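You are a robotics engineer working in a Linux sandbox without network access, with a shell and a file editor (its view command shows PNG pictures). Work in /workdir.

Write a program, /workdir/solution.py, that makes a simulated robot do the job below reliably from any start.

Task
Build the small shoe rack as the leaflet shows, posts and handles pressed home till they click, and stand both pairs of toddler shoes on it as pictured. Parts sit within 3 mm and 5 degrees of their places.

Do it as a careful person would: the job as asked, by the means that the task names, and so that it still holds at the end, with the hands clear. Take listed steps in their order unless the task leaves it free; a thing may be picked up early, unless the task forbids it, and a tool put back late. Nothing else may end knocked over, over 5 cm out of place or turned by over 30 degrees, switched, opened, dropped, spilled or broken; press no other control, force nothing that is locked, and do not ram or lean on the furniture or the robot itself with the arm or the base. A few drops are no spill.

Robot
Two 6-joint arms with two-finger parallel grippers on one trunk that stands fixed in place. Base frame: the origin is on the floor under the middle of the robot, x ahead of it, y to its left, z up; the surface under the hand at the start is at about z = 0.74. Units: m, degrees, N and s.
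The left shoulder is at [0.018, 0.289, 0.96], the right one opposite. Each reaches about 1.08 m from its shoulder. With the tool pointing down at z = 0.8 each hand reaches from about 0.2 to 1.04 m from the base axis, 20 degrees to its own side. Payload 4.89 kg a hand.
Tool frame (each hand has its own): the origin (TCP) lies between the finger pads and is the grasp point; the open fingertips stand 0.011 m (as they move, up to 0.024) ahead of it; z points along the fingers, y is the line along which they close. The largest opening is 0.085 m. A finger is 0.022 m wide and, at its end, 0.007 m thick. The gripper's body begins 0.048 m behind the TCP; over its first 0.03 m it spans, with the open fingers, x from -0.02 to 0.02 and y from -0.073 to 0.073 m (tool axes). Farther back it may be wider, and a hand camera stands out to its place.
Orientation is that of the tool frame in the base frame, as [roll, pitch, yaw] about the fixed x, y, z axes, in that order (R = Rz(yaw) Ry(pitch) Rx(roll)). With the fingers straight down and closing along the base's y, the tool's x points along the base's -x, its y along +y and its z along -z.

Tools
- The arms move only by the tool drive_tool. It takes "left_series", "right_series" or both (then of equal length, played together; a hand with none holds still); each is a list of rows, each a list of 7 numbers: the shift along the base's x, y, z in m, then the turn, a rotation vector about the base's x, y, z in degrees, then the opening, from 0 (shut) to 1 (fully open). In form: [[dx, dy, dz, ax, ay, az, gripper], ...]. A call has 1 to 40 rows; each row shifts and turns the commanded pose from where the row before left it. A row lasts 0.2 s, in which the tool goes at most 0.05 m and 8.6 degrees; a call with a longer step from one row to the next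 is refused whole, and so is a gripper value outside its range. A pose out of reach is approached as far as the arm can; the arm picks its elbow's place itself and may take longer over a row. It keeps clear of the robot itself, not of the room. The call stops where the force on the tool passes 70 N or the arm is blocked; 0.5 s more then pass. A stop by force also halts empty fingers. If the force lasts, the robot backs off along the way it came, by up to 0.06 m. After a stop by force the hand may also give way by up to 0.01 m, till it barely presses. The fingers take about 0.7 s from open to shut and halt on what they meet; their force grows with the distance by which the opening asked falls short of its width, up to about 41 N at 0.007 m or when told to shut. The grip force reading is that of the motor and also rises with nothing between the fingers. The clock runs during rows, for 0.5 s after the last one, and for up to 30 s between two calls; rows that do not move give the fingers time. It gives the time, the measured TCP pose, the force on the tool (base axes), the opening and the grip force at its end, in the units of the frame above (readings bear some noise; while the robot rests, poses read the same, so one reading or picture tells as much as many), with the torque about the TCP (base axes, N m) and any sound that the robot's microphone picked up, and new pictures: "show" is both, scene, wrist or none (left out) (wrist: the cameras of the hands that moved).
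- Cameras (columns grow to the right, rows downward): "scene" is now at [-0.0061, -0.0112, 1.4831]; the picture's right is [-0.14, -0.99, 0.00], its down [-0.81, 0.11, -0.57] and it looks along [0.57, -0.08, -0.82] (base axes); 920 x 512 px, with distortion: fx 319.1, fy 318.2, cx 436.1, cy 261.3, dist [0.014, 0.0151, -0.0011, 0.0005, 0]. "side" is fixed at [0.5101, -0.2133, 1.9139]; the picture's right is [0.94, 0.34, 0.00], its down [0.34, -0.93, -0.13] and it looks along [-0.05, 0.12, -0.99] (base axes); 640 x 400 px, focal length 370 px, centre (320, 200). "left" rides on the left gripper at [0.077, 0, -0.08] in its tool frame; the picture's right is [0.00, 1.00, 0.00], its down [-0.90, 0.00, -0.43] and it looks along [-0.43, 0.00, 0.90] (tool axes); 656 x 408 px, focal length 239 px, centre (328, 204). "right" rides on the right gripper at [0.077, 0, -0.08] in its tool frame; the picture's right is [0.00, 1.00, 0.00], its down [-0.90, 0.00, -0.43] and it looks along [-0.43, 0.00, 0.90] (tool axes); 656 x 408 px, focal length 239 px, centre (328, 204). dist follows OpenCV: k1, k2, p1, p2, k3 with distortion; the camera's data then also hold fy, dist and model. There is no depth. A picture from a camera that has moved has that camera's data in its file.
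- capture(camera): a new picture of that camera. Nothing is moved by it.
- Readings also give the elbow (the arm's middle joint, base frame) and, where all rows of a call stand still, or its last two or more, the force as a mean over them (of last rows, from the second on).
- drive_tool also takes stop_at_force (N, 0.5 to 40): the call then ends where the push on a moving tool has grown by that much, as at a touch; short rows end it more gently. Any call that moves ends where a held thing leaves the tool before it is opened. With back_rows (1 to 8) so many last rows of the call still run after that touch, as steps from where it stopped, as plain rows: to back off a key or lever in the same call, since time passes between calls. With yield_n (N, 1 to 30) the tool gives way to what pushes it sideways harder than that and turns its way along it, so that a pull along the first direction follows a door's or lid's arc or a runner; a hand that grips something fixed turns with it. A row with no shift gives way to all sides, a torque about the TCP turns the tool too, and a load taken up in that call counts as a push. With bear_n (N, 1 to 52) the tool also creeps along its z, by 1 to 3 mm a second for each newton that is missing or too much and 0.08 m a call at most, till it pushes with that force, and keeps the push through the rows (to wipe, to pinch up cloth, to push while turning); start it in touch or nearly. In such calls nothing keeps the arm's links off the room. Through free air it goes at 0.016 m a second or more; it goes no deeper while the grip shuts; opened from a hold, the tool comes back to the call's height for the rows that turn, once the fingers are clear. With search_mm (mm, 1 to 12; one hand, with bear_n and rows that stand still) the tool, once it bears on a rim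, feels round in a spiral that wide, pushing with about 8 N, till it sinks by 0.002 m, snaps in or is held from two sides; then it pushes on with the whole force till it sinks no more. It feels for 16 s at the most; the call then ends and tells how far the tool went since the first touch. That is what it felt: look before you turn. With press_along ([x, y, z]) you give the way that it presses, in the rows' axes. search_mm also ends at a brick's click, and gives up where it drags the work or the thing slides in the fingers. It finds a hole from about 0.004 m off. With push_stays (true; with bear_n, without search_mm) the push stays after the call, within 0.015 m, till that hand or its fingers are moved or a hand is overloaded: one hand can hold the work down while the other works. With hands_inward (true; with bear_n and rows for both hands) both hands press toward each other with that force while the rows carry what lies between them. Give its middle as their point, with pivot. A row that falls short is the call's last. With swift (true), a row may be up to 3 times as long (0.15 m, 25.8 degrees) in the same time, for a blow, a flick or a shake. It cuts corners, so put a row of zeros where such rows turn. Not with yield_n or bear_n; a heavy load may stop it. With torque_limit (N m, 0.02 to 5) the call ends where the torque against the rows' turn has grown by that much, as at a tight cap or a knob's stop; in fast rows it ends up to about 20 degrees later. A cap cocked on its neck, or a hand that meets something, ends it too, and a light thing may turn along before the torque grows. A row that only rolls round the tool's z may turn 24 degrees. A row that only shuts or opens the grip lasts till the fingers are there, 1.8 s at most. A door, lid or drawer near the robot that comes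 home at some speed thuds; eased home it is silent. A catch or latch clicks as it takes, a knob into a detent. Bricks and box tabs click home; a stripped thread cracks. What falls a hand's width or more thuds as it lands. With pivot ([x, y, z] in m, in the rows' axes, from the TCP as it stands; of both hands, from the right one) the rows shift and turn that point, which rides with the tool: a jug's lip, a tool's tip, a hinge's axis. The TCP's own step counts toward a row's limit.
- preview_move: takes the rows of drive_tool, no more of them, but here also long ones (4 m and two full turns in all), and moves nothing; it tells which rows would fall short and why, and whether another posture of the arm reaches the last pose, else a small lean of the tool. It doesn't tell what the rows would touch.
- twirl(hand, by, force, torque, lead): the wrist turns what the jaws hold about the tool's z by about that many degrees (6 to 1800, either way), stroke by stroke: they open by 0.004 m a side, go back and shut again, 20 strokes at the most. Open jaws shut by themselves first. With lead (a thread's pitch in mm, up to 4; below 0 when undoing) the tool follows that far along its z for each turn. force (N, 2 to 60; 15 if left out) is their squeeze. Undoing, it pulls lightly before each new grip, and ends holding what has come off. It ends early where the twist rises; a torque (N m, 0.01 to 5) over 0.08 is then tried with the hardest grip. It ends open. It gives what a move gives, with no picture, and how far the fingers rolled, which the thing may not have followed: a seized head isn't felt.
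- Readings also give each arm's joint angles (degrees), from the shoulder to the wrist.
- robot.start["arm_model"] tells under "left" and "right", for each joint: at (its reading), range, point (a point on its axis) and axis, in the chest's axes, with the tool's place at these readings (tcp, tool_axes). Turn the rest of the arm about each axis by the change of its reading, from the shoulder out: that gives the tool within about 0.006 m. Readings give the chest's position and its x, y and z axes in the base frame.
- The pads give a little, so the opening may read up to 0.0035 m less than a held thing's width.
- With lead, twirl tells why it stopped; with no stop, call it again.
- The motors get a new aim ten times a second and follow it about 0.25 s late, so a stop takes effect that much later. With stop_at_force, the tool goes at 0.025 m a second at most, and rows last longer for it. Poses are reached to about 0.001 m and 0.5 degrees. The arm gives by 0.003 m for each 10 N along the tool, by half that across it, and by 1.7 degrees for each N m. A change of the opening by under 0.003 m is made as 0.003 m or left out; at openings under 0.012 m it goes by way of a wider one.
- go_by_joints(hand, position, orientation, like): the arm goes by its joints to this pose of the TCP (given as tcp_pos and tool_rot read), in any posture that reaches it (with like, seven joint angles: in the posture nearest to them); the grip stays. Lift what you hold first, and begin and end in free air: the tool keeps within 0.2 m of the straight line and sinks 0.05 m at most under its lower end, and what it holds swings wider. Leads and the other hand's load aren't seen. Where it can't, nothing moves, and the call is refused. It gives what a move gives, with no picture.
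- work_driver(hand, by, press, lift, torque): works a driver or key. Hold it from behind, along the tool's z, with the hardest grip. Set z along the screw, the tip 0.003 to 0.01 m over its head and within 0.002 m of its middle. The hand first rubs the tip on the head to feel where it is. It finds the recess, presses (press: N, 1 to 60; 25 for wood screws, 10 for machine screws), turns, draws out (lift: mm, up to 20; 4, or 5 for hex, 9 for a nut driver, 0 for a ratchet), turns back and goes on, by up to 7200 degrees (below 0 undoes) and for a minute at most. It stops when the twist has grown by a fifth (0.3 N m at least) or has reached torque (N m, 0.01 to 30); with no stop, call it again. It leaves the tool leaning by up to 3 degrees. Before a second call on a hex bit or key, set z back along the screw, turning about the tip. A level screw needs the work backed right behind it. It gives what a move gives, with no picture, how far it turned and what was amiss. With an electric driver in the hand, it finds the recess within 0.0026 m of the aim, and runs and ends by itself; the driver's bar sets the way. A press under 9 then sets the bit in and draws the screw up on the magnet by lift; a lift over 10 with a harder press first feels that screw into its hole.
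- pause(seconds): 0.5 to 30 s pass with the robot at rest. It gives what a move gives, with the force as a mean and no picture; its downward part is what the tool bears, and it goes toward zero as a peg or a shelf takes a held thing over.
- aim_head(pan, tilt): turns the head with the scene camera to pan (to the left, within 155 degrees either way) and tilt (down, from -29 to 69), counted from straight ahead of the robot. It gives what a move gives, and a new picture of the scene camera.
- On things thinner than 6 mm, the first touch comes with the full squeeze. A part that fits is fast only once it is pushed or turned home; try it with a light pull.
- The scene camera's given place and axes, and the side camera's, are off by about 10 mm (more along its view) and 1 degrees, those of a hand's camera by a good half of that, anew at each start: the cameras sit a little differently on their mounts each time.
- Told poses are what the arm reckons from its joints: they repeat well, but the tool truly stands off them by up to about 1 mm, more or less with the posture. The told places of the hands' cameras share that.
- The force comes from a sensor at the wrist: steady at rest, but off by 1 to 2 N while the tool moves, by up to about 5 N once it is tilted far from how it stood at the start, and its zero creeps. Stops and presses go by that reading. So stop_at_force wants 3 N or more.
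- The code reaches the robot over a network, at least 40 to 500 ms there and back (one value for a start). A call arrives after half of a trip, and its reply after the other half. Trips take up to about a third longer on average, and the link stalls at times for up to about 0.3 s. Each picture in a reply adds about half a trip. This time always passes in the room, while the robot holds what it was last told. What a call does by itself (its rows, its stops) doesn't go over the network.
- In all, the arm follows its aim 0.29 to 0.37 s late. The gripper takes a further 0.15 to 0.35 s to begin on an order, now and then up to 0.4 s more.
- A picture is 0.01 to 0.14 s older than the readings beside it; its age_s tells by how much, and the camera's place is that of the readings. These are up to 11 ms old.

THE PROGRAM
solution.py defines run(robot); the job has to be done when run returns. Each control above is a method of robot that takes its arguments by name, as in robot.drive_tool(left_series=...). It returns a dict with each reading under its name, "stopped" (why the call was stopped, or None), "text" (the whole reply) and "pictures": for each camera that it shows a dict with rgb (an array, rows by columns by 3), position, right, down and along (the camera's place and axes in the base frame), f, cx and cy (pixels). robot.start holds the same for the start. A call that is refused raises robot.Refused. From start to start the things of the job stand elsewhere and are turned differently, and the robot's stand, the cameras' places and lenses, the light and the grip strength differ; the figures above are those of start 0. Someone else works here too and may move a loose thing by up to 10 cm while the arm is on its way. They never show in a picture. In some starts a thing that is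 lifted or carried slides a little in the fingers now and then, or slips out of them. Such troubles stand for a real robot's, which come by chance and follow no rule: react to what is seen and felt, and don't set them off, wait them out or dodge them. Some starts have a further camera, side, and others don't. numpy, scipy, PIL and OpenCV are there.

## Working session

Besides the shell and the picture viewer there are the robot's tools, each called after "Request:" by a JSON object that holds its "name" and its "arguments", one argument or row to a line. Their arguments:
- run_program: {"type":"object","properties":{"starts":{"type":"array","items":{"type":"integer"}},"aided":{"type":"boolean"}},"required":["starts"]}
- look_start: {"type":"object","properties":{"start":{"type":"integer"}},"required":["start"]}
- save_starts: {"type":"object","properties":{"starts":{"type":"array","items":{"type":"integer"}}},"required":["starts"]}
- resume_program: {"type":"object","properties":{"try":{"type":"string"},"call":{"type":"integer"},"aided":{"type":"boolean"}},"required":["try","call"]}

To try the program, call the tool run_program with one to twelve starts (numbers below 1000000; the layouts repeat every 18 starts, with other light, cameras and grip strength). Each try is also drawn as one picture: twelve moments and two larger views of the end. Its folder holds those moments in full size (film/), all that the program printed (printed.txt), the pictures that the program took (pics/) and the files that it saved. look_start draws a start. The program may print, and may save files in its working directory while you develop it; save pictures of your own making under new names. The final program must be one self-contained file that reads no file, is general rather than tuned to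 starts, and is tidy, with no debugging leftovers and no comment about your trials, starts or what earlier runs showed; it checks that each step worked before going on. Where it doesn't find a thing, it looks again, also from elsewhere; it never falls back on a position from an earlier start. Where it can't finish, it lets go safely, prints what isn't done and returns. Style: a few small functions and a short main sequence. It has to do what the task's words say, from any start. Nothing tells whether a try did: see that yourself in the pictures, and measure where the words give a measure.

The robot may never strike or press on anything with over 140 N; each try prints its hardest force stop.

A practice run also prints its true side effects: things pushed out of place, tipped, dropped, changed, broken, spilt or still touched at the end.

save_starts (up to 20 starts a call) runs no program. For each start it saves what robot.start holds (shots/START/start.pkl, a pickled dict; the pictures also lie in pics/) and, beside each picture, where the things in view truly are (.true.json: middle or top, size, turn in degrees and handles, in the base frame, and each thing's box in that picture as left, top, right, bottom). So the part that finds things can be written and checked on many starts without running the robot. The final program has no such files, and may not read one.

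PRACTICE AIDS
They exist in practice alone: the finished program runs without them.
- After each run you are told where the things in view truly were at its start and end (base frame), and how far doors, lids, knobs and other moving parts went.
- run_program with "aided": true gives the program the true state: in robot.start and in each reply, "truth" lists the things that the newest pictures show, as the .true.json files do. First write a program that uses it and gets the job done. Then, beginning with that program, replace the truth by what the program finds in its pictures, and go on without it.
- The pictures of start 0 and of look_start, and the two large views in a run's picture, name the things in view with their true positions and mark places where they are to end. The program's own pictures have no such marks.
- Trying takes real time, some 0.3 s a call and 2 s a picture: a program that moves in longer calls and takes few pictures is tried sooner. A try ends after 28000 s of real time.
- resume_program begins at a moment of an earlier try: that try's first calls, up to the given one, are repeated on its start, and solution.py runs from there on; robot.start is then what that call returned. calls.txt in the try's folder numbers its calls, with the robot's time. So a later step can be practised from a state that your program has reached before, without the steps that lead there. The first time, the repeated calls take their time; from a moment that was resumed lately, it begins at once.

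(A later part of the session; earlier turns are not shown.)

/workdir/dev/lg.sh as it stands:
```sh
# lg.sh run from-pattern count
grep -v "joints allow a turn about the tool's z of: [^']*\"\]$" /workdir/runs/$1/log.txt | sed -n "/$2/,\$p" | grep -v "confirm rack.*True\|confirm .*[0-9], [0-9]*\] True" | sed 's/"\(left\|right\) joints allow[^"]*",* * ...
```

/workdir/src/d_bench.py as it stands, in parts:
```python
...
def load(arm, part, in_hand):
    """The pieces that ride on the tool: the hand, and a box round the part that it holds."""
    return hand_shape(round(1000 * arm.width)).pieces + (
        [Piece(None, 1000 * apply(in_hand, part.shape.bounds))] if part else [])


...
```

Request:
{"name": "run_program", "arguments": {
  "starts": [72,73,74,75,76,77,78,79,80,81,82,83],
  "aided": true
}}

```text
start 72: the program ran to its end; ended at 509 s after 199 calls; force stops 0; side effects: none; picture: runs/020_start72/film.png
truly, at the start (base frame, m): bottom tier middle [0.638, -0.065, 0.767], turned -90.0 degrees; end rail middle [0.46, 0.021, 0.773], turned 100.0 degrees; end rail middle [0.453, 0.118, 0.773], turned -90.0 degrees; shelf rod middle [0.548, -0.316, 0.763], turned 0.0 degrees; shelf rod middle [0.548, -0.358, 0.763], turned 0.0 degrees; shelf rod middle [0.548, -0.4, 0.763], turned 0.0 degrees; shelf rod middle [0.548, -0.442, 0.763], turned 0.0 degrees; shelf rod middle [0.548, -0.484, 0.763], turned 0.0 degrees; left pink toddler shoe middle [0.638, 0.21, 0.783], turned 4.0 degrees; right pink toddler shoe middle [0.434, 0.355, 0.783], turned 170.0 degrees; left teal toddler shoe middle [0.657, 0.396, 0.781], turned 30.0 degrees; right teal toddler shoe middle [0.404, 0.201, 0.783], turned 21.0 degrees; rack post middle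 [0.412, -0.029, 0.812], turned -90.0 degrees; rack post middle [0.484, -0.029, 0.812], turned -90.0 degrees; rack post middle [0.412, -0.101, 0.812], turned -90.0 degrees; rack post middle [0.484, -0.101, 0.812], turned -90.0 degrees
truly, at the end (base frame, m): bottom tier middle [0.638, -0.065, 0.767], turned -90.0 degrees; end rail middle [0.46, 0.021, 0.773], turned 100.0 degrees; end rail middle [0.453, 0.118, 0.773], turned -90.0 degrees; shelf rod middle [0.548, -0.316, 0.763], turned 0.0 degrees; shelf rod middle [0.548, -0.358, 0.763], turned 0.0 degrees; shelf rod middle [0.548, -0.4, 0.763], turned 0.0 degrees; shelf rod middle [0.548, -0.442, 0.763], turned 0.0 degrees; shelf rod middle [0.548, -0.484, 0.763], turned 0.0 degrees; left pink toddler shoe middle [0.638, 0.21, 0.783], turned 4.0 degrees; right pink toddler shoe middle [0.434, 0.355, 0.783], turned 169.0 degrees; left teal toddler shoe middle [0.657, 0.397, 0.781], turned 31.0 degrees; right teal toddler shoe middle [0.404, 0.201, 0.783], turned 21.0 degrees; rack post middle [0.578, 0.1, 0.824], turned -89.0 degrees; rack post middle [0.698, 0.1, 0.824], turned -88.0 degrees; rack post middle [0.698, -0.23, 0.824], turned -86.0 degrees; rack post middle [0.578, -0.23, 0.824], turned -132.0 degrees
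post: dropped on purpose; looking again
post: dropped on purpose; looking again
post: the post is not where it was let go; looking again
end rail: stopped in row 15 (left hand): the arm was blocked; the commanded pose is now the measured one; looking again
end rail: stopped in row 3 (left hand): the arm was blocked (forearm on something outside); the commanded pose is now the measured one; looking again
end rail: stopped in row 5 (left hand): the arm was blocked; the commanded pose is now the measured one; looking again
end rail: stopped in row 4 (left hand): the arm was blocked (forearm on something outside); the commanded pose is now the measured one; looking again
end rail: stopped in row 4 (left hand): the arm was blocked (forearm on something outside); the commanded pose is now the measured one; looking again
end rail: stopped in row 4 (left hand): the arm was blocked (forearm on something outside); the commanded pose is now the measured one; looking again
end rail: stopped in row 2 (left hand): the arm was blocked (forearm on something outside); the commanded pose is now the measured one; looking again
end rail: stopped in row 3 (left hand): the arm was blocked (forearm on something outside); the commanded pose is now the measured one; looking again
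end rail: stopped in row 3 (left hand): the arm was blocked (forearm on something outside); the commanded pose is now the measured one; looking again
end rail: stopped in row 3 (left hand): the arm was blocked (forearm on something outside); the commanded pose is now the measured one; looking again
end rail: stopped in row 3 (left hand): the arm was blocked (forearm on something outside); the commanded pose is now the measured one; looking again
end rail: stopped in row 3 (left hand): the arm was blocked (forearm on something outside); the commanded pose is now the measured one; looking again
Stopped: the end rail could not be put in its place. Not done: end rail, end rail, rod, rod, rod, rod, rod, handle, handle, left pink shoe, right pink shoe, left teal shoe, right teal shoe

start 73: the program ran to its end; ended at 1812 s after 708 calls; force stops 0; side effects: kr rod1 was dropped, not set down; kr rail1 was dropped, not set down; kr teal right was dropped, not set down; kr teal left was dropped, not set down; kr pink right was dropped, not set down; picture: runs/020_start73/film.png
truly, at the start (base frame, m): bottom tier middle [0.715, -0.055, 0.767], turned -92.0 degrees; end rail middle [0.503, 0.1, 0.773], turned -90.0 degrees; end rail middle [0.503, 0.168, 0.773], turned -90.0 degrees; shelf rod middle [0.598, -0.266, 0.763], turned 0.0 degrees; shelf rod middle [0.598, -0.308, 0.763], turned 0.0 degrees; shelf rod middle [0.598, -0.35, 0.763], turned 0.0 degrees; shelf rod middle [0.598, -0.392, 0.763], turned 0.0 degrees; shelf rod middle [0.598, -0.434, 0.763], turned 0.0 degrees; left pink toddler shoe middle [0.688, 0.26, 0.783], turned 4.0 degrees; right pink toddler shoe middle [0.466, 0.349, 0.783], turned 8.0 degrees; left teal toddler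 shoe middle [0.702, 0.445, 0.781], turned 13.0 degrees; right teal toddler shoe middle [0.513, 0.26, 0.783], turned 7.0 degrees; rack post middle [0.462, 0.021, 0.812], turned -90.0 degrees; rack post middle [0.534, 0.021, 0.812], turned -90.0 degrees; rack post middle [0.462, -0.051, 0.812], turned -90.0 degrees; rack post middle [0.534, -0.051, 0.812], turned -90.0 degrees
truly, at the end (base frame, m): bottom tier middle [0.718, -0.055, 0.767], turned -91.0 degrees; end rail middle [0.715, -0.22, 0.89], turned -91.0 degrees; end rail middle [0.722, 0.111, 0.89], turned 89.0 degrees; shelf rod middle [0.778, -0.055, 0.898], turned 89.0 degrees; shelf rod middle [0.749, -0.054, 0.898], turned 89.0 degrees; shelf rod middle [0.718, -0.056, 0.898], turned 89.0 degrees; shelf rod middle [0.688, -0.052, 0.898], turned 89.0 degrees; shelf rod middle [0.658, -0.052, 0.899], turned 89.0 degrees; left pink toddler shoe middle [0.724, 0.055, 0.937], turned -1.0 degrees; right pink toddler shoe middle [0.722, -0.012, 0.937], turned -1.0 degrees; left teal toddler shoe middle [0.729, -0.108, 0.937], turned 1.0 degrees; right teal toddler shoe middle [0.717, -0.163, 0.937], turned -1.0 degrees; rack post middle [0.654, -0.218, 0.824], turned -100.0 degrees; rack post middle [0.782, 0.109, 0.824], turned -90.0 degrees; rack post middle [0.774, -0.221, 0.824], turned -95.0 degrees; rack post middle [0.662, 0.111, 0.824], turned -90.0 degrees
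post: dropped on purpose; looking again
end rail: the end rail has moved; looking again
end rail: dropped on purpose; looking again
end rail: dropped on purpose; looking again
rod: dropped on purpose; looking again
rod: dropped on purpose; looking again
rod: stopped in row 5 (right hand): the held thing left the tool; the commanded pose is now the measured one; looking again
handle: dropped on purpose; looking again
handle: dropped on purpose; looking again
left pink shoe: dropped on purpose; looking again
right pink shoe: dropped on purpose; looking again
left teal shoe: dropped on purpose; looking again
right teal shoe: dropped on purpose; looking again
right teal shoe: the right teal shoe won't go in; looking again
right teal shoe: the right teal shoe won't go in; looking again
right teal shoe: the right teal shoe won't go in; looking again

start 74: the program ran to its end; ended at 1139 s after 484 calls; force stops 0; side effects: none; picture: runs/020_start74/film.png
truly, at the start (base frame, m): bottom tier middle [0.588, -0.065, 0.767], turned -90.0 degrees; end rail middle [0.403, 0.05, 0.773], turned -90.0 degrees; end rail middle [0.403, 0.118, 0.773], turned -90.0 degrees; shelf rod middle [0.498, -0.316, 0.763], turned 0.0 degrees; shelf rod middle [0.498, -0.358, 0.763], turned 0.0 degrees; shelf rod middle [0.498, -0.4, 0.763], turned 0.0 degrees; shelf rod middle [0.498, -0.442, 0.763], turned 0.0 degrees; shelf rod middle [0.498, -0.484, 0.763], turned 0.0 degrees; left pink toddler shoe middle [0.588, 0.21, 0.783], turned 4.0 degrees; right pink toddler shoe middle [0.424, 0.341, 0.783], turned -80.0 degrees; left teal toddler shoe middle [0.624, 0.406, 0.78], turned -100.0 degrees; right teal toddler shoe middle [0.405, 0.219, 0.783],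 turned 7.0 degrees; rack post middle [0.362, -0.029, 0.812], turned -90.0 degrees; rack post middle [0.434, -0.029, 0.812], turned -90.0 degrees; rack post middle [0.362, -0.101, 0.812], turned -90.0 degrees; rack post middle [0.434, -0.101, 0.812], turned -90.0 degrees
truly, at the end (base frame, m): bottom tier middle [0.588, -0.065, 0.767], turned -90.0 degrees; end rail middle [0.589, -0.23, 0.89], turned -90.0 degrees; end rail middle [0.589, 0.1, 0.89], turned 90.0 degrees; shelf rod middle [0.649, -0.066, 0.898], turned 90.0 degrees; shelf rod middle [0.619, -0.065, 0.898], turned 90.0 degrees; shelf rod middle [0.589, -0.066, 0.898], turned 90.0 degrees; shelf rod middle [0.559, -0.065, 0.898], turned 90.0 degrees; shelf rod middle [0.529, -0.066, 0.898], turned 90.0 degrees; left pink toddler shoe middle [0.591, 0.043, 0.937], turned -1.0 degrees; right pink toddler shoe middle [0.59, -0.024, 0.937], turned 0.0 degrees; left teal toddler shoe middle [0.592, -0.106, 0.937], turned 0.0 degrees; right teal toddler shoe middle [0.591, -0.172, 0.937], turned 0.0 degrees; rack post middle [0.528, 0.1, 0.824], turned -74.0 degrees; rack post middle [0.648, 0.1, 0.824], turned -88.0 degrees; rack post middle [0.528, -0.23, 0.824], turned -91.0 degrees; rack post middle [0.648, -0.23, 0.824], turned -92.0 degrees
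post: dropped on purpose; looking again
post: the post is no longer where it was; looking again
end rail: dropped on purpose; looking again
rod: dropped on purpose; looking again
rod: dropped on purpose; looking again
handle: dropped on purpose; looking again
left pink shoe: dropped on purpose; looking again
right pink shoe: dropped on purpose; looking again
right teal shoe: dropped on purpose; looking again

start 75: the program ran to its end; ended at 1296 s after 449 calls; force stops 0; side effects: kr pink left was dropped, not set down; kr rail0 was dropped, not set down; kr teal left was dropped, not set down; kr teal right was dropped, not set down; picture: runs/020_start75/film.png
truly, at the start (base frame, m): bottom tier middle [0.638, -0.065, 0.767], turned -90.0 degrees; end rail middle [0.453, 0.05, 0.773], turned -90.0 degrees; end rail middle [0.437, 0.118, 0.773], turned -113.0 degrees; shelf rod middle [0.548, -0.316, 0.763], turned 0.0 degrees; shelf rod middle [0.548, -0.358, 0.763], turned 0.0 degrees; shelf rod middle [0.548, -0.4, 0.763], turned 0.0 degrees; shelf rod middle [0.548, -0.442, 0.763], turned 0.0 degrees; shelf rod middle [0.548, -0.484, 0.763], turned 0.0 degrees; left pink toddler shoe middle [0.638, 0.21, 0.783], turned 4.0 degrees; right pink toddler shoe middle [0.416, 0.329, 0.783], turned 155.0 degrees; left teal toddler shoe middle [0.602, 0.413, 0.778], turned -20.0 degrees; right teal toddler shoe middle [0.416, 0.212, 0.783], turned -174.0 degrees; rack post middle [0.412, -0.029, 0.812], turned -90.0 degrees; rack post middle [0.484, -0.029, 0.812], turned -90.0 degrees; rack post middle [0.412, -0.101, 0.812], turned -90.0 degrees; rack post middle [0.484, -0.101, 0.812], turned -90.0 degrees
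truly, at the end (base frame, m): bottom tier middle [0.639, -0.065, 0.767], turned -90.0 degrees; end rail middle [0.64, -0.23, 0.89], turned -90.0 degrees; end rail middle [0.64, 0.1, 0.89], turned 90.0 degrees; shelf rod middle [0.7, -0.064, 0.898], turned 90.0 degrees; shelf rod middle [0.67, -0.066, 0.898], turned 90.0 degrees; shelf rod middle [0.64, -0.065, 0.898], turned 90.0 degrees; shelf rod middle [0.61, -0.064, 0.898], turned 90.0 degrees; shelf rod middle [0.58, -0.066, 0.898], turned 90.0 degrees; left pink toddler shoe middle [0.644, 0.042, 0.937], turned 0.0 degrees; right pink toddler shoe middle [0.644, -0.023, 0.937], turned 1.0 degrees; left teal toddler shoe middle [0.643, -0.105, 0.937], turned -1.0 degrees; right teal toddler shoe middle [0.641, -0.173, 0.937], turned 1.0 degrees; rack post middle [0.579, 0.1, 0.824], turned -90.0 degrees; rack post middle [0.699, 0.1, 0.824], turned -90.0 degrees; rack post middle [0.58, -0.23, 0.824], turned -91.0 degrees; rack post middle [0.7, -0.23, 0.824], turned -90.0 degrees
end rail: dropped on purpose; looking again
end rail: dropped on purpose; looking again
rod: dropped on purpose; looking again
handle: dropped on purpose; looking again
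left pink shoe: dropped on purpose; looking again
left teal shoe: dropped on purpose; looking again
right teal shoe: dropped on purpose; looking again

start 76: the program ran to its end; ended at 1612 s after 637 calls; force stops 0; side effects: none; picture: runs/020_start76/film.png
truly, at the start (base frame, m): bottom tier middle [0.588, 0.035, 0.767], turned -90.0 degrees; end rail middle [0.365, 0.156, 0.773], turned -76.0 degrees; end rail middle [0.418, 0.235, 0.773], turned -99.0 degrees; shelf rod middle [0.498, -0.216, 0.763], turned 0.0 degrees; shelf rod middle [0.498, -0.258, 0.763], turned 0.0 degrees; shelf rod middle [0.498, -0.3, 0.763], turned 0.0 degrees; shelf rod middle [0.498, -0.342, 0.763], turned 0.0 degrees; shelf rod middle [0.498, -0.384, 0.763], turned 0.0 degrees; left pink toddler shoe middle [0.588, 0.31, 0.783], turned 4.0 degrees; right pink toddler shoe middle [0.419, 0.463, 0.783], turned 131.0 degrees; left teal toddler shoe middle [0.618, 0.442, 0.783], turned -132.0 degrees; right teal toddler shoe middle [0.405, 0.317, 0.783], turned 174.0 degrees; rack post middle [0.362, 0.071, 0.812], turned -90.0 degrees; rack post middle [0.434, 0.071, 0.812], turned -90.0 degrees; rack post middle [0.362, -0.001, 0.812], turned -90.0 degrees; rack post middle [0.434, -0.001, 0.812], turned -90.0 degrees
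truly, at the end (base frame, m): bottom tier middle [0.592, 0.035, 0.767], turned -89.0 degrees; end rail middle [0.596, -0.13, 0.89], turned -89.0 degrees; end rail middle [0.589, 0.2, 0.89], turned 91.0 degrees; shelf rod middle [0.653, 0.036, 0.898], turned -89.0 degrees; shelf rod middle [0.623, 0.036, 0.898], turned -89.0 degrees; shelf rod middle [0.593, 0.035, 0.898], turned -89.0 degrees; shelf rod middle [0.563, 0.034, 0.898], turned -89.0 degrees; shelf rod middle [0.533, 0.034, 0.898], turned -89.0 degrees; left pink toddler shoe middle [0.593, 0.142, 0.937], turned 0.0 degrees; right pink toddler shoe middle [0.595, 0.075, 0.937], turned 1.0 degrees; left teal toddler shoe middle [0.595, -0.006, 0.937], turned 0.0 degrees; right teal toddler shoe middle [0.595, -0.073, 0.937], turned 2.0 degrees; rack post middle [0.529, 0.199, 0.824], turned -91.0 degrees; rack post middle [0.649, 0.201, 0.824], turned -91.0 degrees; rack post middle [0.655, -0.129, 0.824], turned -92.0 degrees; rack post middle [0.535, -0.131, 0.824], turned -169.0 degrees
post: dropped on purpose; looking again
post: the fingers met something on their way round the post; looking again
post: the fingers met something on their way round the post; looking again
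post: stopped in row 6 (right hand): the held thing left the tool; the commanded pose is now the measured one; looking again
end rail: dropped on purpose; looking again
end rail: dropped on purpose; looking again
rod: stopped in row 6 (right hand): the held thing left the tool; the commanded pose is now the measured one; looking again
rod: dropped on purpose; looking again
rod: stopped in row 5 (right hand): the held thing left the tool; the commanded pose is now the measured one; looking again
left pink shoe: dropped on purpose; looking again
right pink shoe: dropped on purpose; looking again
left teal shoe: dropped on purpose; looking again
right teal shoe: dropped on purpose; looking again

start 77: the program ran to its end; ended at 3238 s after 921 calls; force stops 0; side effects: kr pink right was dropped, not set down; kr rail0 was dropped, not set down; kr teal left was dropped, not set down; kr rod1 was dropped, not set down; picture: runs/020_start77/film.png
truly, at the start (base frame, m): bottom tier middle [0.692, -0.009, 0.767], turned -91.0 degrees; end rail middle [0.469, 0.12, 0.773], turned -91.0 degrees; end rail middle [0.51, 0.177, 0.773], turned -91.0 degrees; shelf rod middle [0.598, -0.258, 0.763], turned -1.0 degrees; shelf rod middle [0.597, -0.3, 0.763], turned -1.0 degrees; shelf rod middle [0.596, -0.342, 0.763], turned -1.0 degrees; shelf rod middle [0.595, -0.384, 0.763], turned -1.0 degrees; shelf rod middle [0.595, -0.426, 0.763], turned -1.0 degrees; left pink toddler shoe middle [0.696, 0.266, 0.783], turned 3.0 degrees; right pink toddler shoe middle [0.494, 0.411, 0.783], turned -87.0 degrees; left teal toddler shoe middle [0.742, 0.418, 0.783], turned 22.0 degrees; right teal toddler shoe middle [0.521, 0.269, 0.783], turned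 6.0 degrees; rack post middle [0.466, 0.031, 0.812], turned -91.0 degrees; rack post middle [0.538, 0.03, 0.812], turned -91.0 degrees; rack post middle [0.465, -0.041, 0.812], turned -91.0 degrees; rack post middle [0.537, -0.042, 0.812], turned -91.0 degrees
truly, at the end (base frame, m): bottom tier middle [0.691, -0.009, 0.767], turned -91.0 degrees; end rail middle [0.689, -0.175, 0.89], turned -91.0 degrees; end rail middle [0.693, 0.155, 0.89], turned 89.0 degrees; shelf rod middle [0.751, -0.011, 0.898], turned 89.0 degrees; shelf rod middle [0.721, -0.01, 0.898], turned 89.0 degrees; shelf rod middle [0.691, -0.009, 0.898], turned 89.0 degrees; shelf rod middle [0.661, -0.01, 0.898], turned 89.0 degrees; shelf rod middle [0.631, -0.01, 0.898], turned 89.0 degrees; left pink toddler shoe middle [0.694, 0.096, 0.937], turned -1.0 degrees; right pink toddler shoe middle [0.657, 0.208, 0.771], turned 6.0 degrees; left teal toddler shoe middle [0.693, -0.051, 0.937], turned -2.0 degrees; right teal toddler shoe middle [0.691, -0.117, 0.937], turned 0.0 degrees; rack post middle [0.633, 0.156, 0.824], turned -109.0 degrees; rack post middle [0.753, 0.155, 0.824], turned -91.0 degrees; rack post middle [0.629, -0.174, 0.824], turned -93.0 degrees; rack post middle [0.749, -0.175, 0.824], turned -99.0 degrees
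post: dropped on purpose; looking again
end rail: dropped on purpose; looking again
end rail: dropped on purpose; looking again
rod: dropped on purpose; looking again
rod: dropped on purpose; looking again
rod: dropped on purpose; looking again
handle: dropped on purpose; looking again
right pink shoe: dropped on purpose; looking again
right pink shoe: the right pink shoe is not between the fingers; looking again
right pink shoe: the right pink shoe is no longer where it was; looking again
right pink shoe: the right pink shoe is no longer where it was; looking again
right pink shoe: the right pink shoe is no longer where it was; looking again
right pink shoe: the right pink shoe is no longer where it was; looking again
right pink shoe: the right pink shoe is no longer where it was; looking again
right pink shoe: the right pink shoe is no longer where it was; looking again
right pink shoe: the right pink shoe is no longer where it was; looking again
right pink shoe: the right pink shoe is no longer where it was; looking again
right pink shoe: the right pink shoe is no longer where it was; looking again
right pink shoe: the right pink shoe is no longer where it was; looking again
left teal shoe: dropped on purpose; looking again
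right teal shoe: dropped on purpose; looking again

start 78: the program ran to its end; ended at 405 s after 137 calls; force stops 0; side effects: none; picture: runs/020_start78/film.png
truly, at the start (base frame, m): bottom tier middle [0.738, -0.015, 0.767], turned -90.0 degrees; end rail middle [0.553, 0.1, 0.773], turned -90.0 degrees; end rail middle [0.553, 0.168, 0.773], turned -90.0 degrees; shelf rod middle [0.648, -0.266, 0.763], turned 0.0 degrees; shelf rod middle [0.648, -0.308, 0.763], turned 0.0 degrees; shelf rod middle [0.648, -0.35, 0.763], turned 0.0 degrees; shelf rod middle [0.648, -0.392, 0.763], turned 0.0 degrees; shelf rod middle [0.648, -0.434, 0.763], turned 0.0 degrees; left pink toddler shoe middle [0.782, 0.267, 0.783], turned 173.0 degrees; right pink toddler shoe middle [0.536, 0.447, 0.781], turned 79.0 degrees; left teal toddler shoe middle [0.744, 0.422, 0.783], turned 155.0 degrees; right teal toddler shoe middle [0.563, 0.26, 0.783], turned 7.0 degrees; rack post middle [0.512, 0.021, 0.812], turned -90.0 degrees; rack post middle [0.584, 0.021, 0.812], turned -90.0 degrees; rack post middle [0.512, -0.051, 0.812], turned -90.0 degrees; rack post middle [0.584, -0.051, 0.812], turned -90.0 degrees
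truly, at the end (base frame, m): bottom tier middle [0.738, -0.015, 0.767], turned -90.0 degrees; end rail middle [0.553, 0.118, 0.763], turned -90.0 degrees; end rail middle [0.737, -0.18, 0.89], turned -90.0 degrees; shelf rod middle [0.648, -0.266, 0.763], turned 0.0 degrees; shelf rod middle [0.648, -0.308, 0.763], turned 0.0 degrees; shelf rod middle [0.648, -0.35, 0.763], turned 0.0 degrees; shelf rod middle [0.648, -0.392, 0.763], turned 0.0 degrees; shelf rod middle [0.648, -0.434, 0.763], turned 0.0 degrees; left pink toddler shoe middle [0.782, 0.267, 0.783], turned 173.0 degrees; right pink toddler shoe middle [0.534, 0.458, 0.779], turned 85.0 degrees; left teal toddler shoe middle [0.744, 0.422, 0.783], turned 155.0 degrees; right teal toddler shoe middle [0.563, 0.26, 0.783], turned 7.0 degrees; rack post middle [0.678, 0.15, 0.824], turned -90.0 degrees; rack post middle [0.798, 0.15, 0.824], turned -91.0 degrees; rack post middle [0.678, -0.18, 0.824], turned -88.0 degrees; rack post middle [0.798, -0.18, 0.824], turned -93.0 degrees
end rail: dropped on purpose; looking again
end rail: no end rail is within grasp; looking again
Stopped: stuck. Not done: end rail, rod, rod, rod, rod, rod, handle, handle, left pink shoe, right pink shoe, left teal shoe, right teal shoe

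start 79: the program ran to its end; ended at 2078 s after 730 calls; force stops 3, the hardest at 70 N; side effects: kr teal left was dropped, not set down; kr rail1 was dropped, not set down; kr pink right was dropped, not set down; kr rod3 was dropped, not set down; kr pink left was dropped, not set down; picture: runs/020_start79/film.png
truly, at the start (base frame, m): bottom tier middle [0.543, -0.052, 0.767], turned -89.0 degrees; end rail middle [0.357, 0.06, 0.773], turned -89.0 degrees; end rail middle [0.356, 0.128, 0.773], turned -89.0 degrees; shelf rod middle [0.456, -0.305, 0.763], turned 1.0 degrees; shelf rod middle [0.457, -0.347, 0.763], turned 1.0 degrees; shelf rod middle [0.458, -0.389, 0.763], turned 1.0 degrees; shelf rod middle [0.458, -0.431, 0.763], turned 1.0 degrees; shelf rod middle [0.459, -0.473, 0.763], turned 1.0 degrees; left pink toddler shoe middle [0.539, 0.222, 0.783], turned 5.0 degrees; right pink toddler shoe middle [0.358, 0.356, 0.783], turned -134.0 degrees; left teal toddler shoe middle [0.589, 0.363, 0.783], turned 7.0 degrees; right teal toddler shoe middle [0.364, 0.221, 0.783], turned 8.0 degrees; rack post middle [0.317, -0.019, 0.812], turned -89.0 degrees; rack post middle [0.389, -0.018, 0.812], turned -89.0 degrees; rack post middle [0.318, -0.091, 0.812], turned -89.0 degrees; rack post middle [0.39, -0.09, 0.812], turned -89.0 degrees
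truly, at the end (base frame, m): bottom tier middle [0.534, -0.068, 0.767], turned -87.0 degrees; end rail middle [0.543, -0.232, 0.89], turned -87.0 degrees; end rail middle [0.526, 0.097, 0.89], turned 93.0 degrees; shelf rod middle [0.595, -0.064, 0.898], turned -87.0 degrees; shelf rod middle [0.565, -0.066, 0.898], turned -87.0 degrees; shelf rod middle [0.535, -0.068, 0.898], turned -87.0 degrees; shelf rod middle [0.505, -0.07, 0.898], turned -87.0 degrees; shelf rod middle [0.475, -0.07, 0.899], turned -87.0 degrees; left pink toddler shoe middle [0.532, 0.039, 0.937], turned 3.0 degrees; right pink toddler shoe middle [0.535, -0.026, 0.937], turned 4.0 degrees; left teal toddler shoe middle [0.54, -0.108, 0.937], turned 2.0 degrees; right teal toddler shoe middle [0.555, -0.115, 0.985], turned 40.0 degrees; rack post middle [0.466, 0.094, 0.824], turned -84.0 degrees; rack post middle [0.586, 0.1, 0.824], turned -82.0 degrees; rack post middle [0.483, -0.235, 0.824], turned -76.0 degrees; rack post middle [0.603, -0.229, 0.824], turned -85.0 degrees
post: dropped on purpose; looking again
post: dropped on purpose; looking again
end rail: the end rail has moved; looking again
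end rail: dropped on purpose; looking again
end rail: dropped on purpose; looking again
end rail: stopped in row 6 (right hand): the force on the tool passed its limit at 70 N (the readings are from after the stop); the commanded pose is now the measured one; looking again
end rail: stopped in row 5 (right hand): the force on the tool passed its limit at 70 N (the readings are from after the stop); the commanded pose is now the measured one; looking again
rod: dropped on purpose; looking again
handle: dropped on purpose; looking again
handle: stopped in row 35 (right hand): the force on the tool passed its limit at 70 N (the readings are from after the stop); the commanded pose is now the measured one; looking again
left pink shoe: dropped on purpose; looking again
right pink shoe: dropped on purpose; looking again
left teal shoe: dropped on purpose; looking again
right teal shoe: dropped on purpose; looking again
right teal shoe: no right teal shoe is to be seen; looking again

start 80: the program ran to its end; ended at 399 s after 164 calls; force stops 1, the hardest at 70 N; side effects: none; picture: runs/020_start80/film.png
truly, at the start (base frame, m): bottom tier middle [0.688, 0.035, 0.767], turned -90.0 degrees; end rail middle [0.503, 0.15, 0.773], turned -90.0 degrees; end rail middle [0.472, 0.209, 0.773], turned 107.0 degrees; shelf rod middle [0.598, -0.216, 0.763], turned 0.0 degrees; shelf rod middle [0.598, -0.258, 0.763], turned 0.0 degrees; shelf rod middle [0.598, -0.3, 0.763], turned 0.0 degrees; shelf rod middle [0.598, -0.342, 0.763], turned 0.0 degrees; shelf rod middle [0.598, -0.384, 0.763], turned 0.0 degrees; left pink toddler shoe middle [0.688, 0.31, 0.783], turned 4.0 degrees; right pink toddler shoe middle [0.473, 0.445, 0.783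], turned 114.0 degrees; left teal toddler shoe middle [0.693, 0.447, 0.783], turned 179.0 degrees; right teal toddler shoe middle [0.513, 0.31, 0.783], turned 7.0 degrees; rack post middle [0.462, 0.071, 0.812], turned -90.0 degrees; rack post middle [0.534, 0.071, 0.812], turned -90.0 degrees; rack post middle [0.462, -0.001, 0.812], turned -90.0 degrees; rack post middle [0.534, -0.001, 0.812], turned -90.0 degrees
truly, at the end (base frame, m): bottom tier middle [0.711, 0.04, 0.767], turned -98.0 degrees; end rail middle [0.688, -0.123, 0.89], turned -98.0 degrees; end rail middle [0.439, 0.198, 0.824], turned 108.0 degrees; shelf rod middle [0.598, -0.216, 0.763], turned 0.0 degrees; shelf rod middle [0.598, -0.258, 0.763], turned 0.0 degrees; shelf rod middle [0.598, -0.3, 0.763], turned 0.0 degrees; shelf rod middle [0.598, -0.342, 0.763], turned 0.0 degrees; shelf rod middle [0.598, -0.384, 0.763], turned 0.0 degrees; left pink toddler shoe middle [0.688, 0.31, 0.783], turned 4.0 degrees; right pink toddler shoe middle [0.473, 0.445, 0.783], turned 114.0 degrees; left teal toddler shoe middle [0.693, 0.447, 0.783], turned 179.0 degrees; right teal toddler shoe middle [0.513, 0.31, 0.783], turned 7.0 degrees; rack post middle [0.673, 0.212, 0.824], turned -98.0 degrees; rack post middle [0.792, 0.196, 0.824], turned -106.0 degrees; rack post middle [0.629, -0.115, 0.824], turned -100.0 degrees; rack post middle [0.748, -0.131, 0.824], turned -97.0 degrees
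end rail: dropped on purpose; looking again
end rail: stopped in row 13 (left hand): the force on the tool passed its limit at 70 N (the readings are from after the stop); the commanded pose is now the measured one; looking again
end rail: no end rail is within grasp; looking again
Stopped: stuck. Not done: end rail, rod, rod, rod, rod, rod, handle, handle, left pink shoe, right pink shoe, left teal shoe, right teal shoe

start 81: the program ran to its end; ended at 1703 s after 661 calls; force stops 0; side effects: none; picture: runs/020_start81/film.png
truly, at the start (base frame, m): bottom tier middle [0.693, -0.026, 0.767], turned -90.0 degrees; end rail middle [0.508, 0.09, 0.773], turned -90.0 degrees; end rail middle [0.509, 0.158, 0.773], turned -90.0 degrees; shelf rod middle [0.601, -0.276, 0.763], turned 0.0 degrees; shelf rod middle [0.601, -0.318, 0.763], turned 0.0 degrees; shelf rod middle [0.601, -0.36, 0.763], turned 0.0 degrees; shelf rod middle [0.601, -0.402, 0.763], turned 0.0 degrees; shelf rod middle [0.6, -0.444, 0.763], turned 0.0 degrees; left pink toddler shoe middle [0.689, 0.452, 0.778], turned -22.0 degrees; right pink toddler shoe middle [0.496, 0.379, 0.783], turned 149.0 degrees; left teal toddler shoe middle [0.68, 0.311, 0.783], turned -179.0 degrees; right teal toddler shoe middle [0.523, 0.234, 0.783], turned -12.0 degrees; rack post middle [0.467, 0.011, 0.812], turned -90.0 degrees; rack post middle [0.539, 0.011, 0.812], turned -90.0 degrees; rack post middle [0.466, -0.061, 0.812], turned -90.0 degrees; rack post middle [0.538, -0.061, 0.812], turned -90.0 degrees
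truly, at the end (base frame, m): bottom tier middle [0.693, -0.026, 0.767], turned -90.0 degrees; end rail middle [0.692, -0.19, 0.89], turned -90.0 degrees; end rail middle [0.694, 0.14, 0.89], turned 90.0 degrees; shelf rod middle [0.754, -0.026, 0.898], turned 90.0 degrees; shelf rod middle [0.724, -0.024, 0.898], turned -90.0 degrees; shelf rod middle [0.693, -0.026, 0.898], turned -90.0 degrees; shelf rod middle [0.663, -0.025, 0.898], turned -90.0 degrees; shelf rod middle [0.634, -0.025, 0.898], turned -90.0 degrees; left pink toddler shoe middle [0.696, 0.083, 0.937], turned -1.0 degrees; right pink toddler shoe middle [0.696, 0.015, 0.937], turned 1.0 degrees; left teal toddler shoe middle [0.696, -0.067, 0.937], turned 0.0 degrees; right teal toddler shoe middle [0.694, -0.133, 0.937], turned 1.0 degrees; rack post middle [0.632, -0.19, 0.824], turned 10.0 degrees; rack post middle [0.754, 0.139, 0.824], turned -85.0 degrees; rack post middle [0.752, -0.191, 0.824], turned -90.0 degrees; rack post middle [0.634, 0.14, 0.824], turned -94.0 degrees
post: dropped on purpose; looking again
post: the post is not where it was let go; looking again
end rail: dropped on purpose; looking again
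end rail: stopped in row 5 (left hand): the held thing left the tool; the commanded pose is now the measured one; looking again
rod: dropped on purpose; looking again
rod: stopped in row 4 (right hand): the held thing left the tool; the commanded pose is now the measured one; looking again
handle: dropped on purpose; looking again
handle: dropped on purpose; looking again
handle: no handle is within grasp; looking again
right pink shoe: dropped on purpose; looking again
left teal shoe: dropped on purpose; looking again
right teal shoe: dropped on purpose; looking again
right teal shoe: the right teal shoe is not where it was let go; looking again

start 82: the program ran to its end; ended at 1937 s after 825 calls; force stops 0; side effects: kr rod1 was dropped, not set down; kr pink right was dropped, not set down; kr pink left was dropped, not set down; kr rod4 was dropped, not set down; kr rod0 was dropped, not set down; kr rod2 was dropped, not set down; picture: runs/020_start82/film.png
truly, at the start (base frame, m): bottom tier middle [0.638, -0.015, 0.767], turned -90.0 degrees; end rail middle [0.453, 0.1, 0.773], turned -90.0 degrees; end rail middle [0.472, 0.17, 0.773], turned -98.0 degrees; shelf rod middle [0.548, -0.266, 0.763], turned 0.0 degrees; shelf rod middle [0.548, -0.308, 0.763], turned 0.0 degrees; shelf rod middle [0.548, -0.35, 0.763], turned 0.0 degrees; shelf rod middle [0.548, -0.392, 0.763], turned 0.0 degrees; shelf rod middle [0.548, -0.434, 0.763], turned 0.0 degrees; left pink toddler shoe middle [0.638, 0.26, 0.783], turned 4.0 degrees; right pink toddler shoe middle [0.413, 0.42, 0.783], turned -37.0 degrees; left teal toddler shoe middle [0.641, 0.393, 0.783], turned -5.0 degrees; right teal toddler shoe middle [0.463, 0.26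, 0.783], turned 7.0 degrees; rack post middle [0.412, 0.021, 0.812], turned -90.0 degrees; rack post middle [0.484, 0.021, 0.812], turned -90.0 degrees; rack post middle [0.412, -0.051, 0.812], turned -90.0 degrees; rack post middle [0.484, -0.051, 0.812], turned -90.0 degrees
truly, at the end (base frame, m): bottom tier middle [0.639, -0.015, 0.767], turned -90.0 degrees; end rail middle [0.64, -0.18, 0.89], turned -90.0 degrees; end rail middle [0.638, 0.15, 0.89], turned 90.0 degrees; shelf rod middle [0.699, -0.014, 0.898], turned -90.0 degrees; shelf rod middle [0.669, -0.014, 0.898], turned -90.0 degrees; shelf rod middle [0.639, -0.016, 0.898], turned -90.0 degrees; shelf rod middle [0.609, -0.016, 0.898], turned -90.0 degrees; shelf rod middle [0.579, -0.015, 0.898], turned -90.0 degrees; left pink toddler shoe middle [0.641, 0.091, 0.937], turned -3.0 degrees; right pink toddler shoe middle [0.641, 0.028, 0.937], turned 0.0 degrees; left teal toddler shoe middle [0.642, -0.057, 0.937], turned -1.0 degrees; right teal toddler shoe middle [0.641, -0.123, 0.937], turned 2.0 degrees; rack post middle [0.578, 0.15, 0.824], turned -91.0 degrees; rack post middle [0.698, 0.15, 0.824], turned -45.0 degrees; rack post middle [0.58, -0.18, 0.824], turned -91.0 degrees; rack post middle [0.7, -0.18, 0.824], turned -93.0 degrees
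post: dropped on purpose; looking again
post: dropped on purpose; looking again
end rail: dropped on purpose; looking again
rod: dropped on purpose; looking again
rod: dropped on purpose; looking again
rod: the rod won't go in; looking again
rod: the rod won't go in; looking again
rod: dropped on purpose; looking again
rod: dropped on purpose; looking again
handle: dropped on purpose; looking again
handle: the rack is no longer where it was; looking again
handle: the handle is not where it was let go; looking again
handle: the handle is not where it was let go; looking again
handle: stopped in row 25 (right hand): the held thing left the tool; the commanded pose is now the measured one; looking again
handle: dropped on purpose; looking again
handle: the fingers met something on their way round the handle; looking again
left pink shoe: dropped on purpose; looking again
right pink shoe: dropped on purpose; looking again
right teal shoe: dropped on purpose; looking again

start 83: the program ran to its end; ended at 1821 s after 508 calls; force stops 0; side effects: none; picture: runs/020_start83/film.png
truly, at the start (base frame, m): bottom tier middle [0.688, -0.015, 0.767], turned -90.0 degrees; end rail middle [0.503, 0.1, 0.773], turned -90.0 degrees; end rail middle [0.503, 0.168, 0.773], turned -90.0 degrees; shelf rod middle [0.598, -0.266, 0.763], turned 0.0 degrees; shelf rod middle [0.598, -0.308, 0.763], turned 0.0 degrees; shelf rod middle [0.598, -0.35, 0.763], turned 0.0 degrees; shelf rod middle [0.598, -0.392, 0.763], turned 0.0 degrees; shelf rod middle [0.598, -0.434, 0.763], turned 0.0 degrees; left pink toddler shoe middle [0.688, 0.26, 0.783], turned 4.0 degrees; right pink toddler shoe middle [0.488, 0.407, 0.783], turned 160.0 degrees; left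 teal toddler shoe middle [0.741, 0.35, 0.783], turned -7.0 degrees; right teal toddler shoe middle [0.513, 0.261, 0.783], turned 7.0 degrees; rack post middle [0.462, 0.021, 0.812], turned -90.0 degrees; rack post middle [0.534, 0.021, 0.812], turned -90.0 degrees; rack post middle [0.462, -0.051, 0.812], turned -90.0 degrees; rack post middle [0.534, -0.051, 0.812], turned -90.0 degrees
truly, at the end (base frame, m): bottom tier middle [0.631, 0.008, 0.767], turned -103.0 degrees; end rail middle [0.42, 0.101, 0.769], turned -86.0 degrees; end rail middle [0.406, 0.157, 0.768], turned -79.0 degrees; shelf rod middle [0.57, -0.265, 0.763], turned 2.0 degrees; shelf rod middle [0.572, -0.307, 0.763], turned 2.0 degrees; shelf rod middle [0.573, -0.349, 0.763], turned 2.0 degrees; shelf rod middle [0.574, -0.391, 0.763], turned 2.0 degrees; shelf rod middle [0.575, -0.433, 0.763], turned 2.0 degrees; left pink toddler shoe middle [0.647, 0.262, 0.783], turned 5.0 degrees; right pink toddler shoe middle [0.443, 0.404, 0.783], turned 162.0 degrees; left teal toddler shoe middle [0.697, 0.354, 0.783], turned -5.0 degrees; right teal toddler shoe middle [0.471, 0.259, 0.783], turned 8.0 degrees; rack post middle [0.476, -0.022, 0.758], turned 81.0 degrees; rack post middle [0.486, 0.02, 0.812], turned -78.0 degrees; rack post middle [0.725, 0.156, 0.824], turned 88.0 degrees; rack post middle [0.5, -0.052, 0.812], turned -88.0 degrees
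post: no post is to be seen; looking again
post: dropped on purpose; looking again
post: the post is not where it was let go; looking again
post: the right arm fell short; looking again
post: the left arm fell short; looking again
post: the right arm fell short; looking again
post: the post is not where it was let go; looking again
post: stopped in row 3 (right hand): the arm was blocked (forearm on something outside); the commanded pose is now the measured one; looking again
post: the rack is no longer where it was; looking again
post: the post has moved; looking again
Stopped: the post could not be put in its place. Not done: post, post, post, post, end rail, end rail, rod, rod, rod, rod, rod, handle, handle, left pink shoe, right pink shoe, left teal shoe, right teal shoe
```

```bash
cd /workdir; sh dev/lg.sh 020_start72 "MOVE post" 200 190 | grep -v "search\|confirm" | sed -n '18,70p'; grep -h "FAIL\|Error" /tmp/r0.txt /tmp/r1.txt; wc -l /tmp/r0.txt /tmp/r1.txt
```

```text
[78 t205] seat True heard: snap [-1.1, -3.4, 18.2]
[80 t210] DONE post
[80 t210] MOVE post right 0.0 [-155.5 -35.8 62.5] l0y4 l0y-0 
[86 t223] picked w15.9 [ 0.2 -0.4 0.3]
[87 t225] DROP row 3 [-142.7 -76.7 165. ]
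[87 t225] MISHAP dropped on purpose
[102 t249] survey 37 lost []
[102 t249] MOVE post right 1.3 [-153.8 -38.2 62.5] l0y1 l0y-0 
[109 t275] picked w15.7 [ 0.1 0.5 -0.3]
[111 t278] inhand 40 [10.5 -0.6 -0.8] [ 0.1 11.8 0. ] 0.88 err [-1.4 1. 16.9] -78.5 tilt 12/10
[112 t283] lower 4 gap 29.1 [0.1, -0.5, 0.1]
[113 t285] lower 15 gap 27.8 [-0.6, -1.6, -0.5]
[114 t287] lower 20 gap 26.2 [-0.8, -0.2, -0.1]
[115 t310] ! ['the right tool went since the first touch: [0.0009, 0.0043, -0.0778]']
[116 t312] seat True [3.2, 0.0, 1.9]
[120 t317] MISHAP the post is not where it was let go
[135 t342] survey 47 lost []
[135 t342] MOVE post left 1.2 [ 15.4 -162.9 39.1] l4y1 l0y0 ('via', ([-52.2, 354.4, 8. ]))
[141 t385] picked w15.7 [ 0. 0.1 -0.2]
[143 t394] lower 3 gap 4.2 [0.8, -0.4, 1.3]
[147 t399] in_place False [ -66.1 -505.1 163. ] [-0.6 90. -0.7]
[147 t399] MOVE post right 1.5 [-225.2 -32.3 61.2] l3y-8 l0y-0 
[154 t419] picked w15.9 [-0.1 0.7 0.2]
[156 t423] inhand 53 [-2.3 -0.4 -0. ] [ 0. -2.9 -0. ] 0.80 err [ 0.4 0.2 -0.1] 83.8 tilt 3/3
[157 t427] lower 4 gap -0.3 [-0.5, 0.3, 1.2]
[158 t429] ! ['heard: snap']
[158 t429] seat True heard: snap [-3.0, -1.9, 14.5]
[160 t433] DONE post
[160 t433] MOVE post left 5.1 [-52.6 353.6 8. ] l30y-1 l60y-30 
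[167 t451] picked w15.7 [-0.1 0.2 0.1]
[169 t457] inhand 56 [-3.6 -0.1 -2.8] [-0. -0. 0.1] 0.82 err [-1.5 1.6 4.4] -7.3 tilt 0/0
[170 t461] lower 4 gap 3.9 [3.5, -0.2, 1.2]
[171 t463] ! ['heard: snap']
[171 t463] seat True heard: snap [0.0, 1.2, 19.8]
[173 t468] DONE post
[173 t468] MOVE end rail right 1.4 [-178.1 85.9 22.7] l0y190 l0y-1 
[174 t472] ! ['the left forearm leant on something, up to 32 N', 'stopped in row 15 (left hand): the arm was blocked; the commanded pose is now the measured one']
[174 t472] MISHAP stopped in row 15 (left hand): the arm was blocked; the commanded pose is now the measured one
[175 t473] ! ['the left forearm leant on something, up to 8 N']
[176 t475] ! ['the left forearm leant on something, up to 64 N', 'hardest press of base, trunk or arm so far: 55 N', 'stopped in row 3 (left hand): the arm was blocked (forearm on something 
[177 t476] ! ['hardest press of base, trunk or arm so far: 55 N']
[178 t478] ! ['the left forearm leant on something, up to 67 N', 'hardest press of base, trunk or arm so far: 55 N', 'stopped in row 5 (left hand): the arm was blocked; the commanded pose is
[179 t479] ! ['hardest press of base, trunk or arm so far: 55 N']
[180 t482] ! ['the left forearm leant on something, up to 71 N', 'hardest press of base, trunk or arm so far: 70 N', 'stopped in row 4 (left hand): the arm was blocked (forearm on something 
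[181 t483] ! ['hardest press of base, trunk or arm so far: 70 N']
[182 t485] ! ['the left forearm leant on something, up to 76 N', 'hardest press of base, trunk or arm so far: 74 N', 'stopped in row 4 (left hand): the arm was blocked (forearm on something 
[183 t486] ! ['hardest press of base, trunk or arm so far: 74 N']
[184 t488] ! ['the left forearm leant on something, up to 77 N', 'hardest press of base, trunk or arm so far: 77 N', 'stopped in row 4 (left hand): the arm was blocked (forearm on something 
[185 t489] ! ['the left forearm leant on something, up to 63 N', 'hardest press of base, trunk or arm so far: 77 N']
[186 t490] ! ['the left forearm leant on something, up to 102 N', 'hardest press of base, trunk or arm so far: 99 N', 'stopped in row 2 (left hand): the arm was blocked (forearm on something
[187 t492] ! ['hardest press of base, trunk or arm so far: 99 N']
[188 t493] ! ['the left forearm leant on something, up to 35 N', 'hardest press of base, trunk or arm so far: 99 N', 'stopped in row 3 (left hand): the arm was blocked (forearm on something 
[189 t494] ! ['the left forearm leant on something, up to 8 N', 'hardest press of base, trunk or arm so far: 99 N']
269 [598.  -6.] ['FAIL no end rail is within grasp'] 43
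413 [540.   2.] ['FAIL no handle is within grasp'] 48
669 [545. -79.] ['FAIL no handle is within grasp'] 33
  220 /tmp/r0.txt
  220 /tmp/r1.txt
  440 total
```

View /workdir/runs/020_start72/film.png

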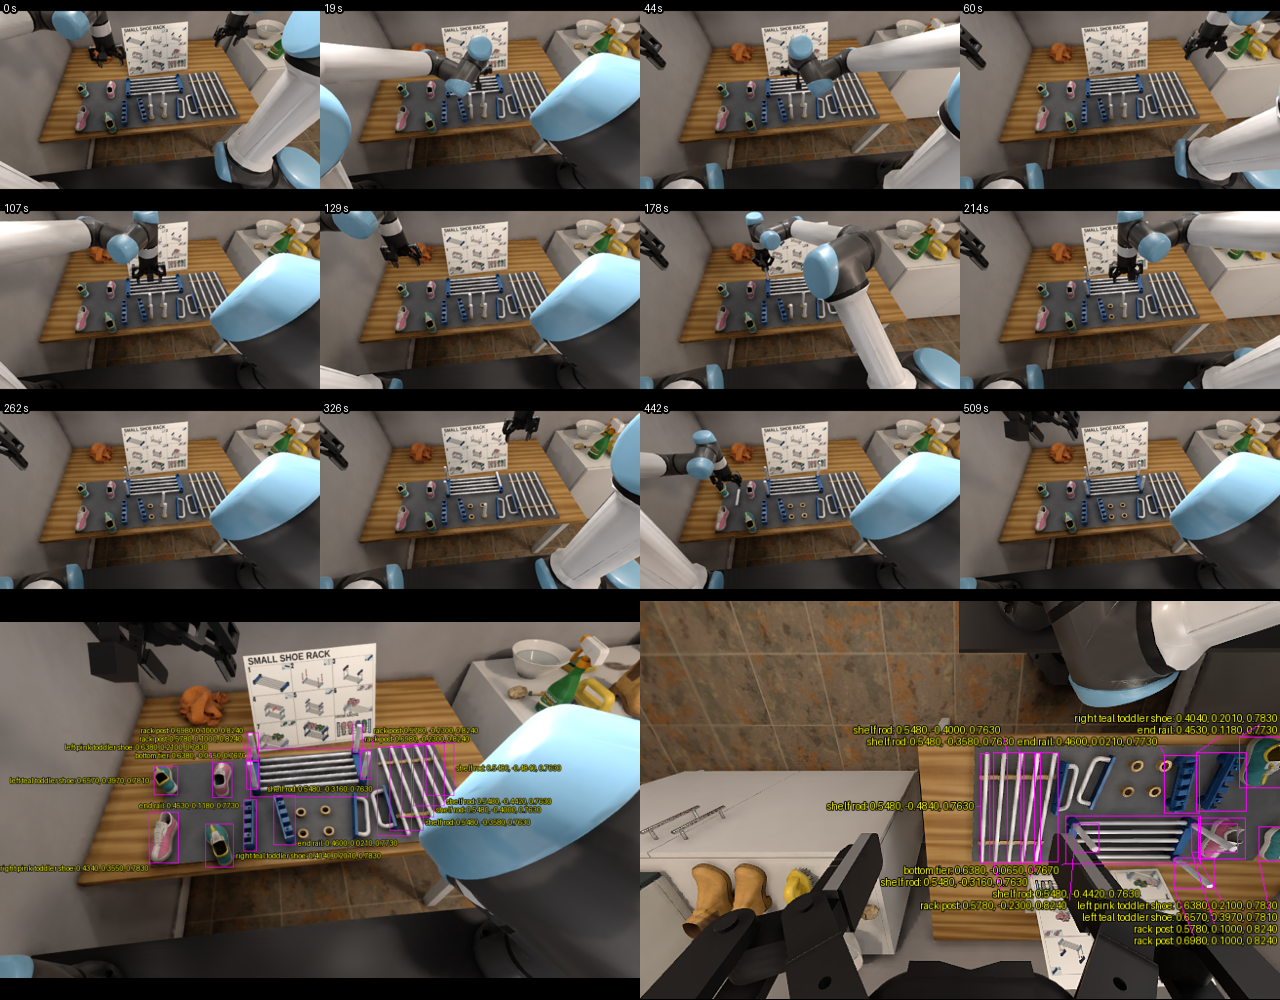

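```bash
cd /workdir; sed -n '168,182p' runs/020_start72/calls.txt | cut -c1-330; python3 - <<'E'
import pickle,numpy as np
np.set_printoptions(precision=3,suppress=True)
st=pickle.load(open('/workdir/shots/0/start.pkl','rb'))
for h in ('left','right'):
    m=st['arm_model'][h]
    for k,v in m.items(): print(h,k,np.array(v).round(3).tolist())
E
cat dev/probe.py | head -40
```

```text
168 457.4 s drive_tool
169 457.6 s capture
170 460.9 s drive_tool
171 462.8 s drive_tool
172 464.8 s drive_tool
173 467.5 s drive_tool
174 471.6 s drive_tool
175 472.7 s drive_tool
176 474.7 s drive_tool
177 475.8 s drive_tool
178 478.2 s drive_tool
179 479.3 s drive_tool
180 481.7 s drive_tool
181 482.8 s drive_tool
182 485.0 s drive_tool
left at [17.77, 8.6, 0.0, 86.48, 95.08, 89.98, 17.76]
left range [[-170.0, 170.0], [-95.0, 112.0], [0.0, 0.0], [2.0, 164.0], [-66.0, 273.0], [-170.0, 170.0], [-175.0, 175.0]]
left point [[0.06, 0.42, 0.0], [0.018, 0.289, 0.0], [0.018, 0.289, 0.0], [0.118, 0.394, 0.42], [0.49, 0.275, 0.386], [0.451, 0.154, 0.386], [0.547, 0.123, 0.286]]
left axis [[0.0, 0.0, -1.0], [0.305, 0.952, 0.0], [0.0, 0.0, 0.0], [0.305, 0.952, 0.0], [-0.305, -0.952, 0.0], [0.952, -0.305, 0.0], [0.0, 0.0, 1.0]]


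def run(robot):
    w = robot.start['right_width']
    robot.drive_tool(right_series=[[0, 0, 0.02, 0, 0, 0, w / 0.085]] * 4)
    while w < 0.081:
        w += 0.004
        r = robot.drive_tool(right_series=[[0, 0, 0, 0, 0, 0, w / 0.085]] * 2)
        print(round(w, 3), r['right_width'], r['right_tcp_pos'], r['right_ft_force'], r['right_joint angles'], r['stopped'])
        if norm(r['right_ft_force']) > 20 or r['stopped']: breakTraceback (most recent call last):
  File "<stdin>", line 6, in <module>
numpy._core._exceptions._UFuncOutputCastingError: Cannot cast ufunc 'multiply' output from dtype('float64') to dtype('bool') with casting rule 'same_kind'
```

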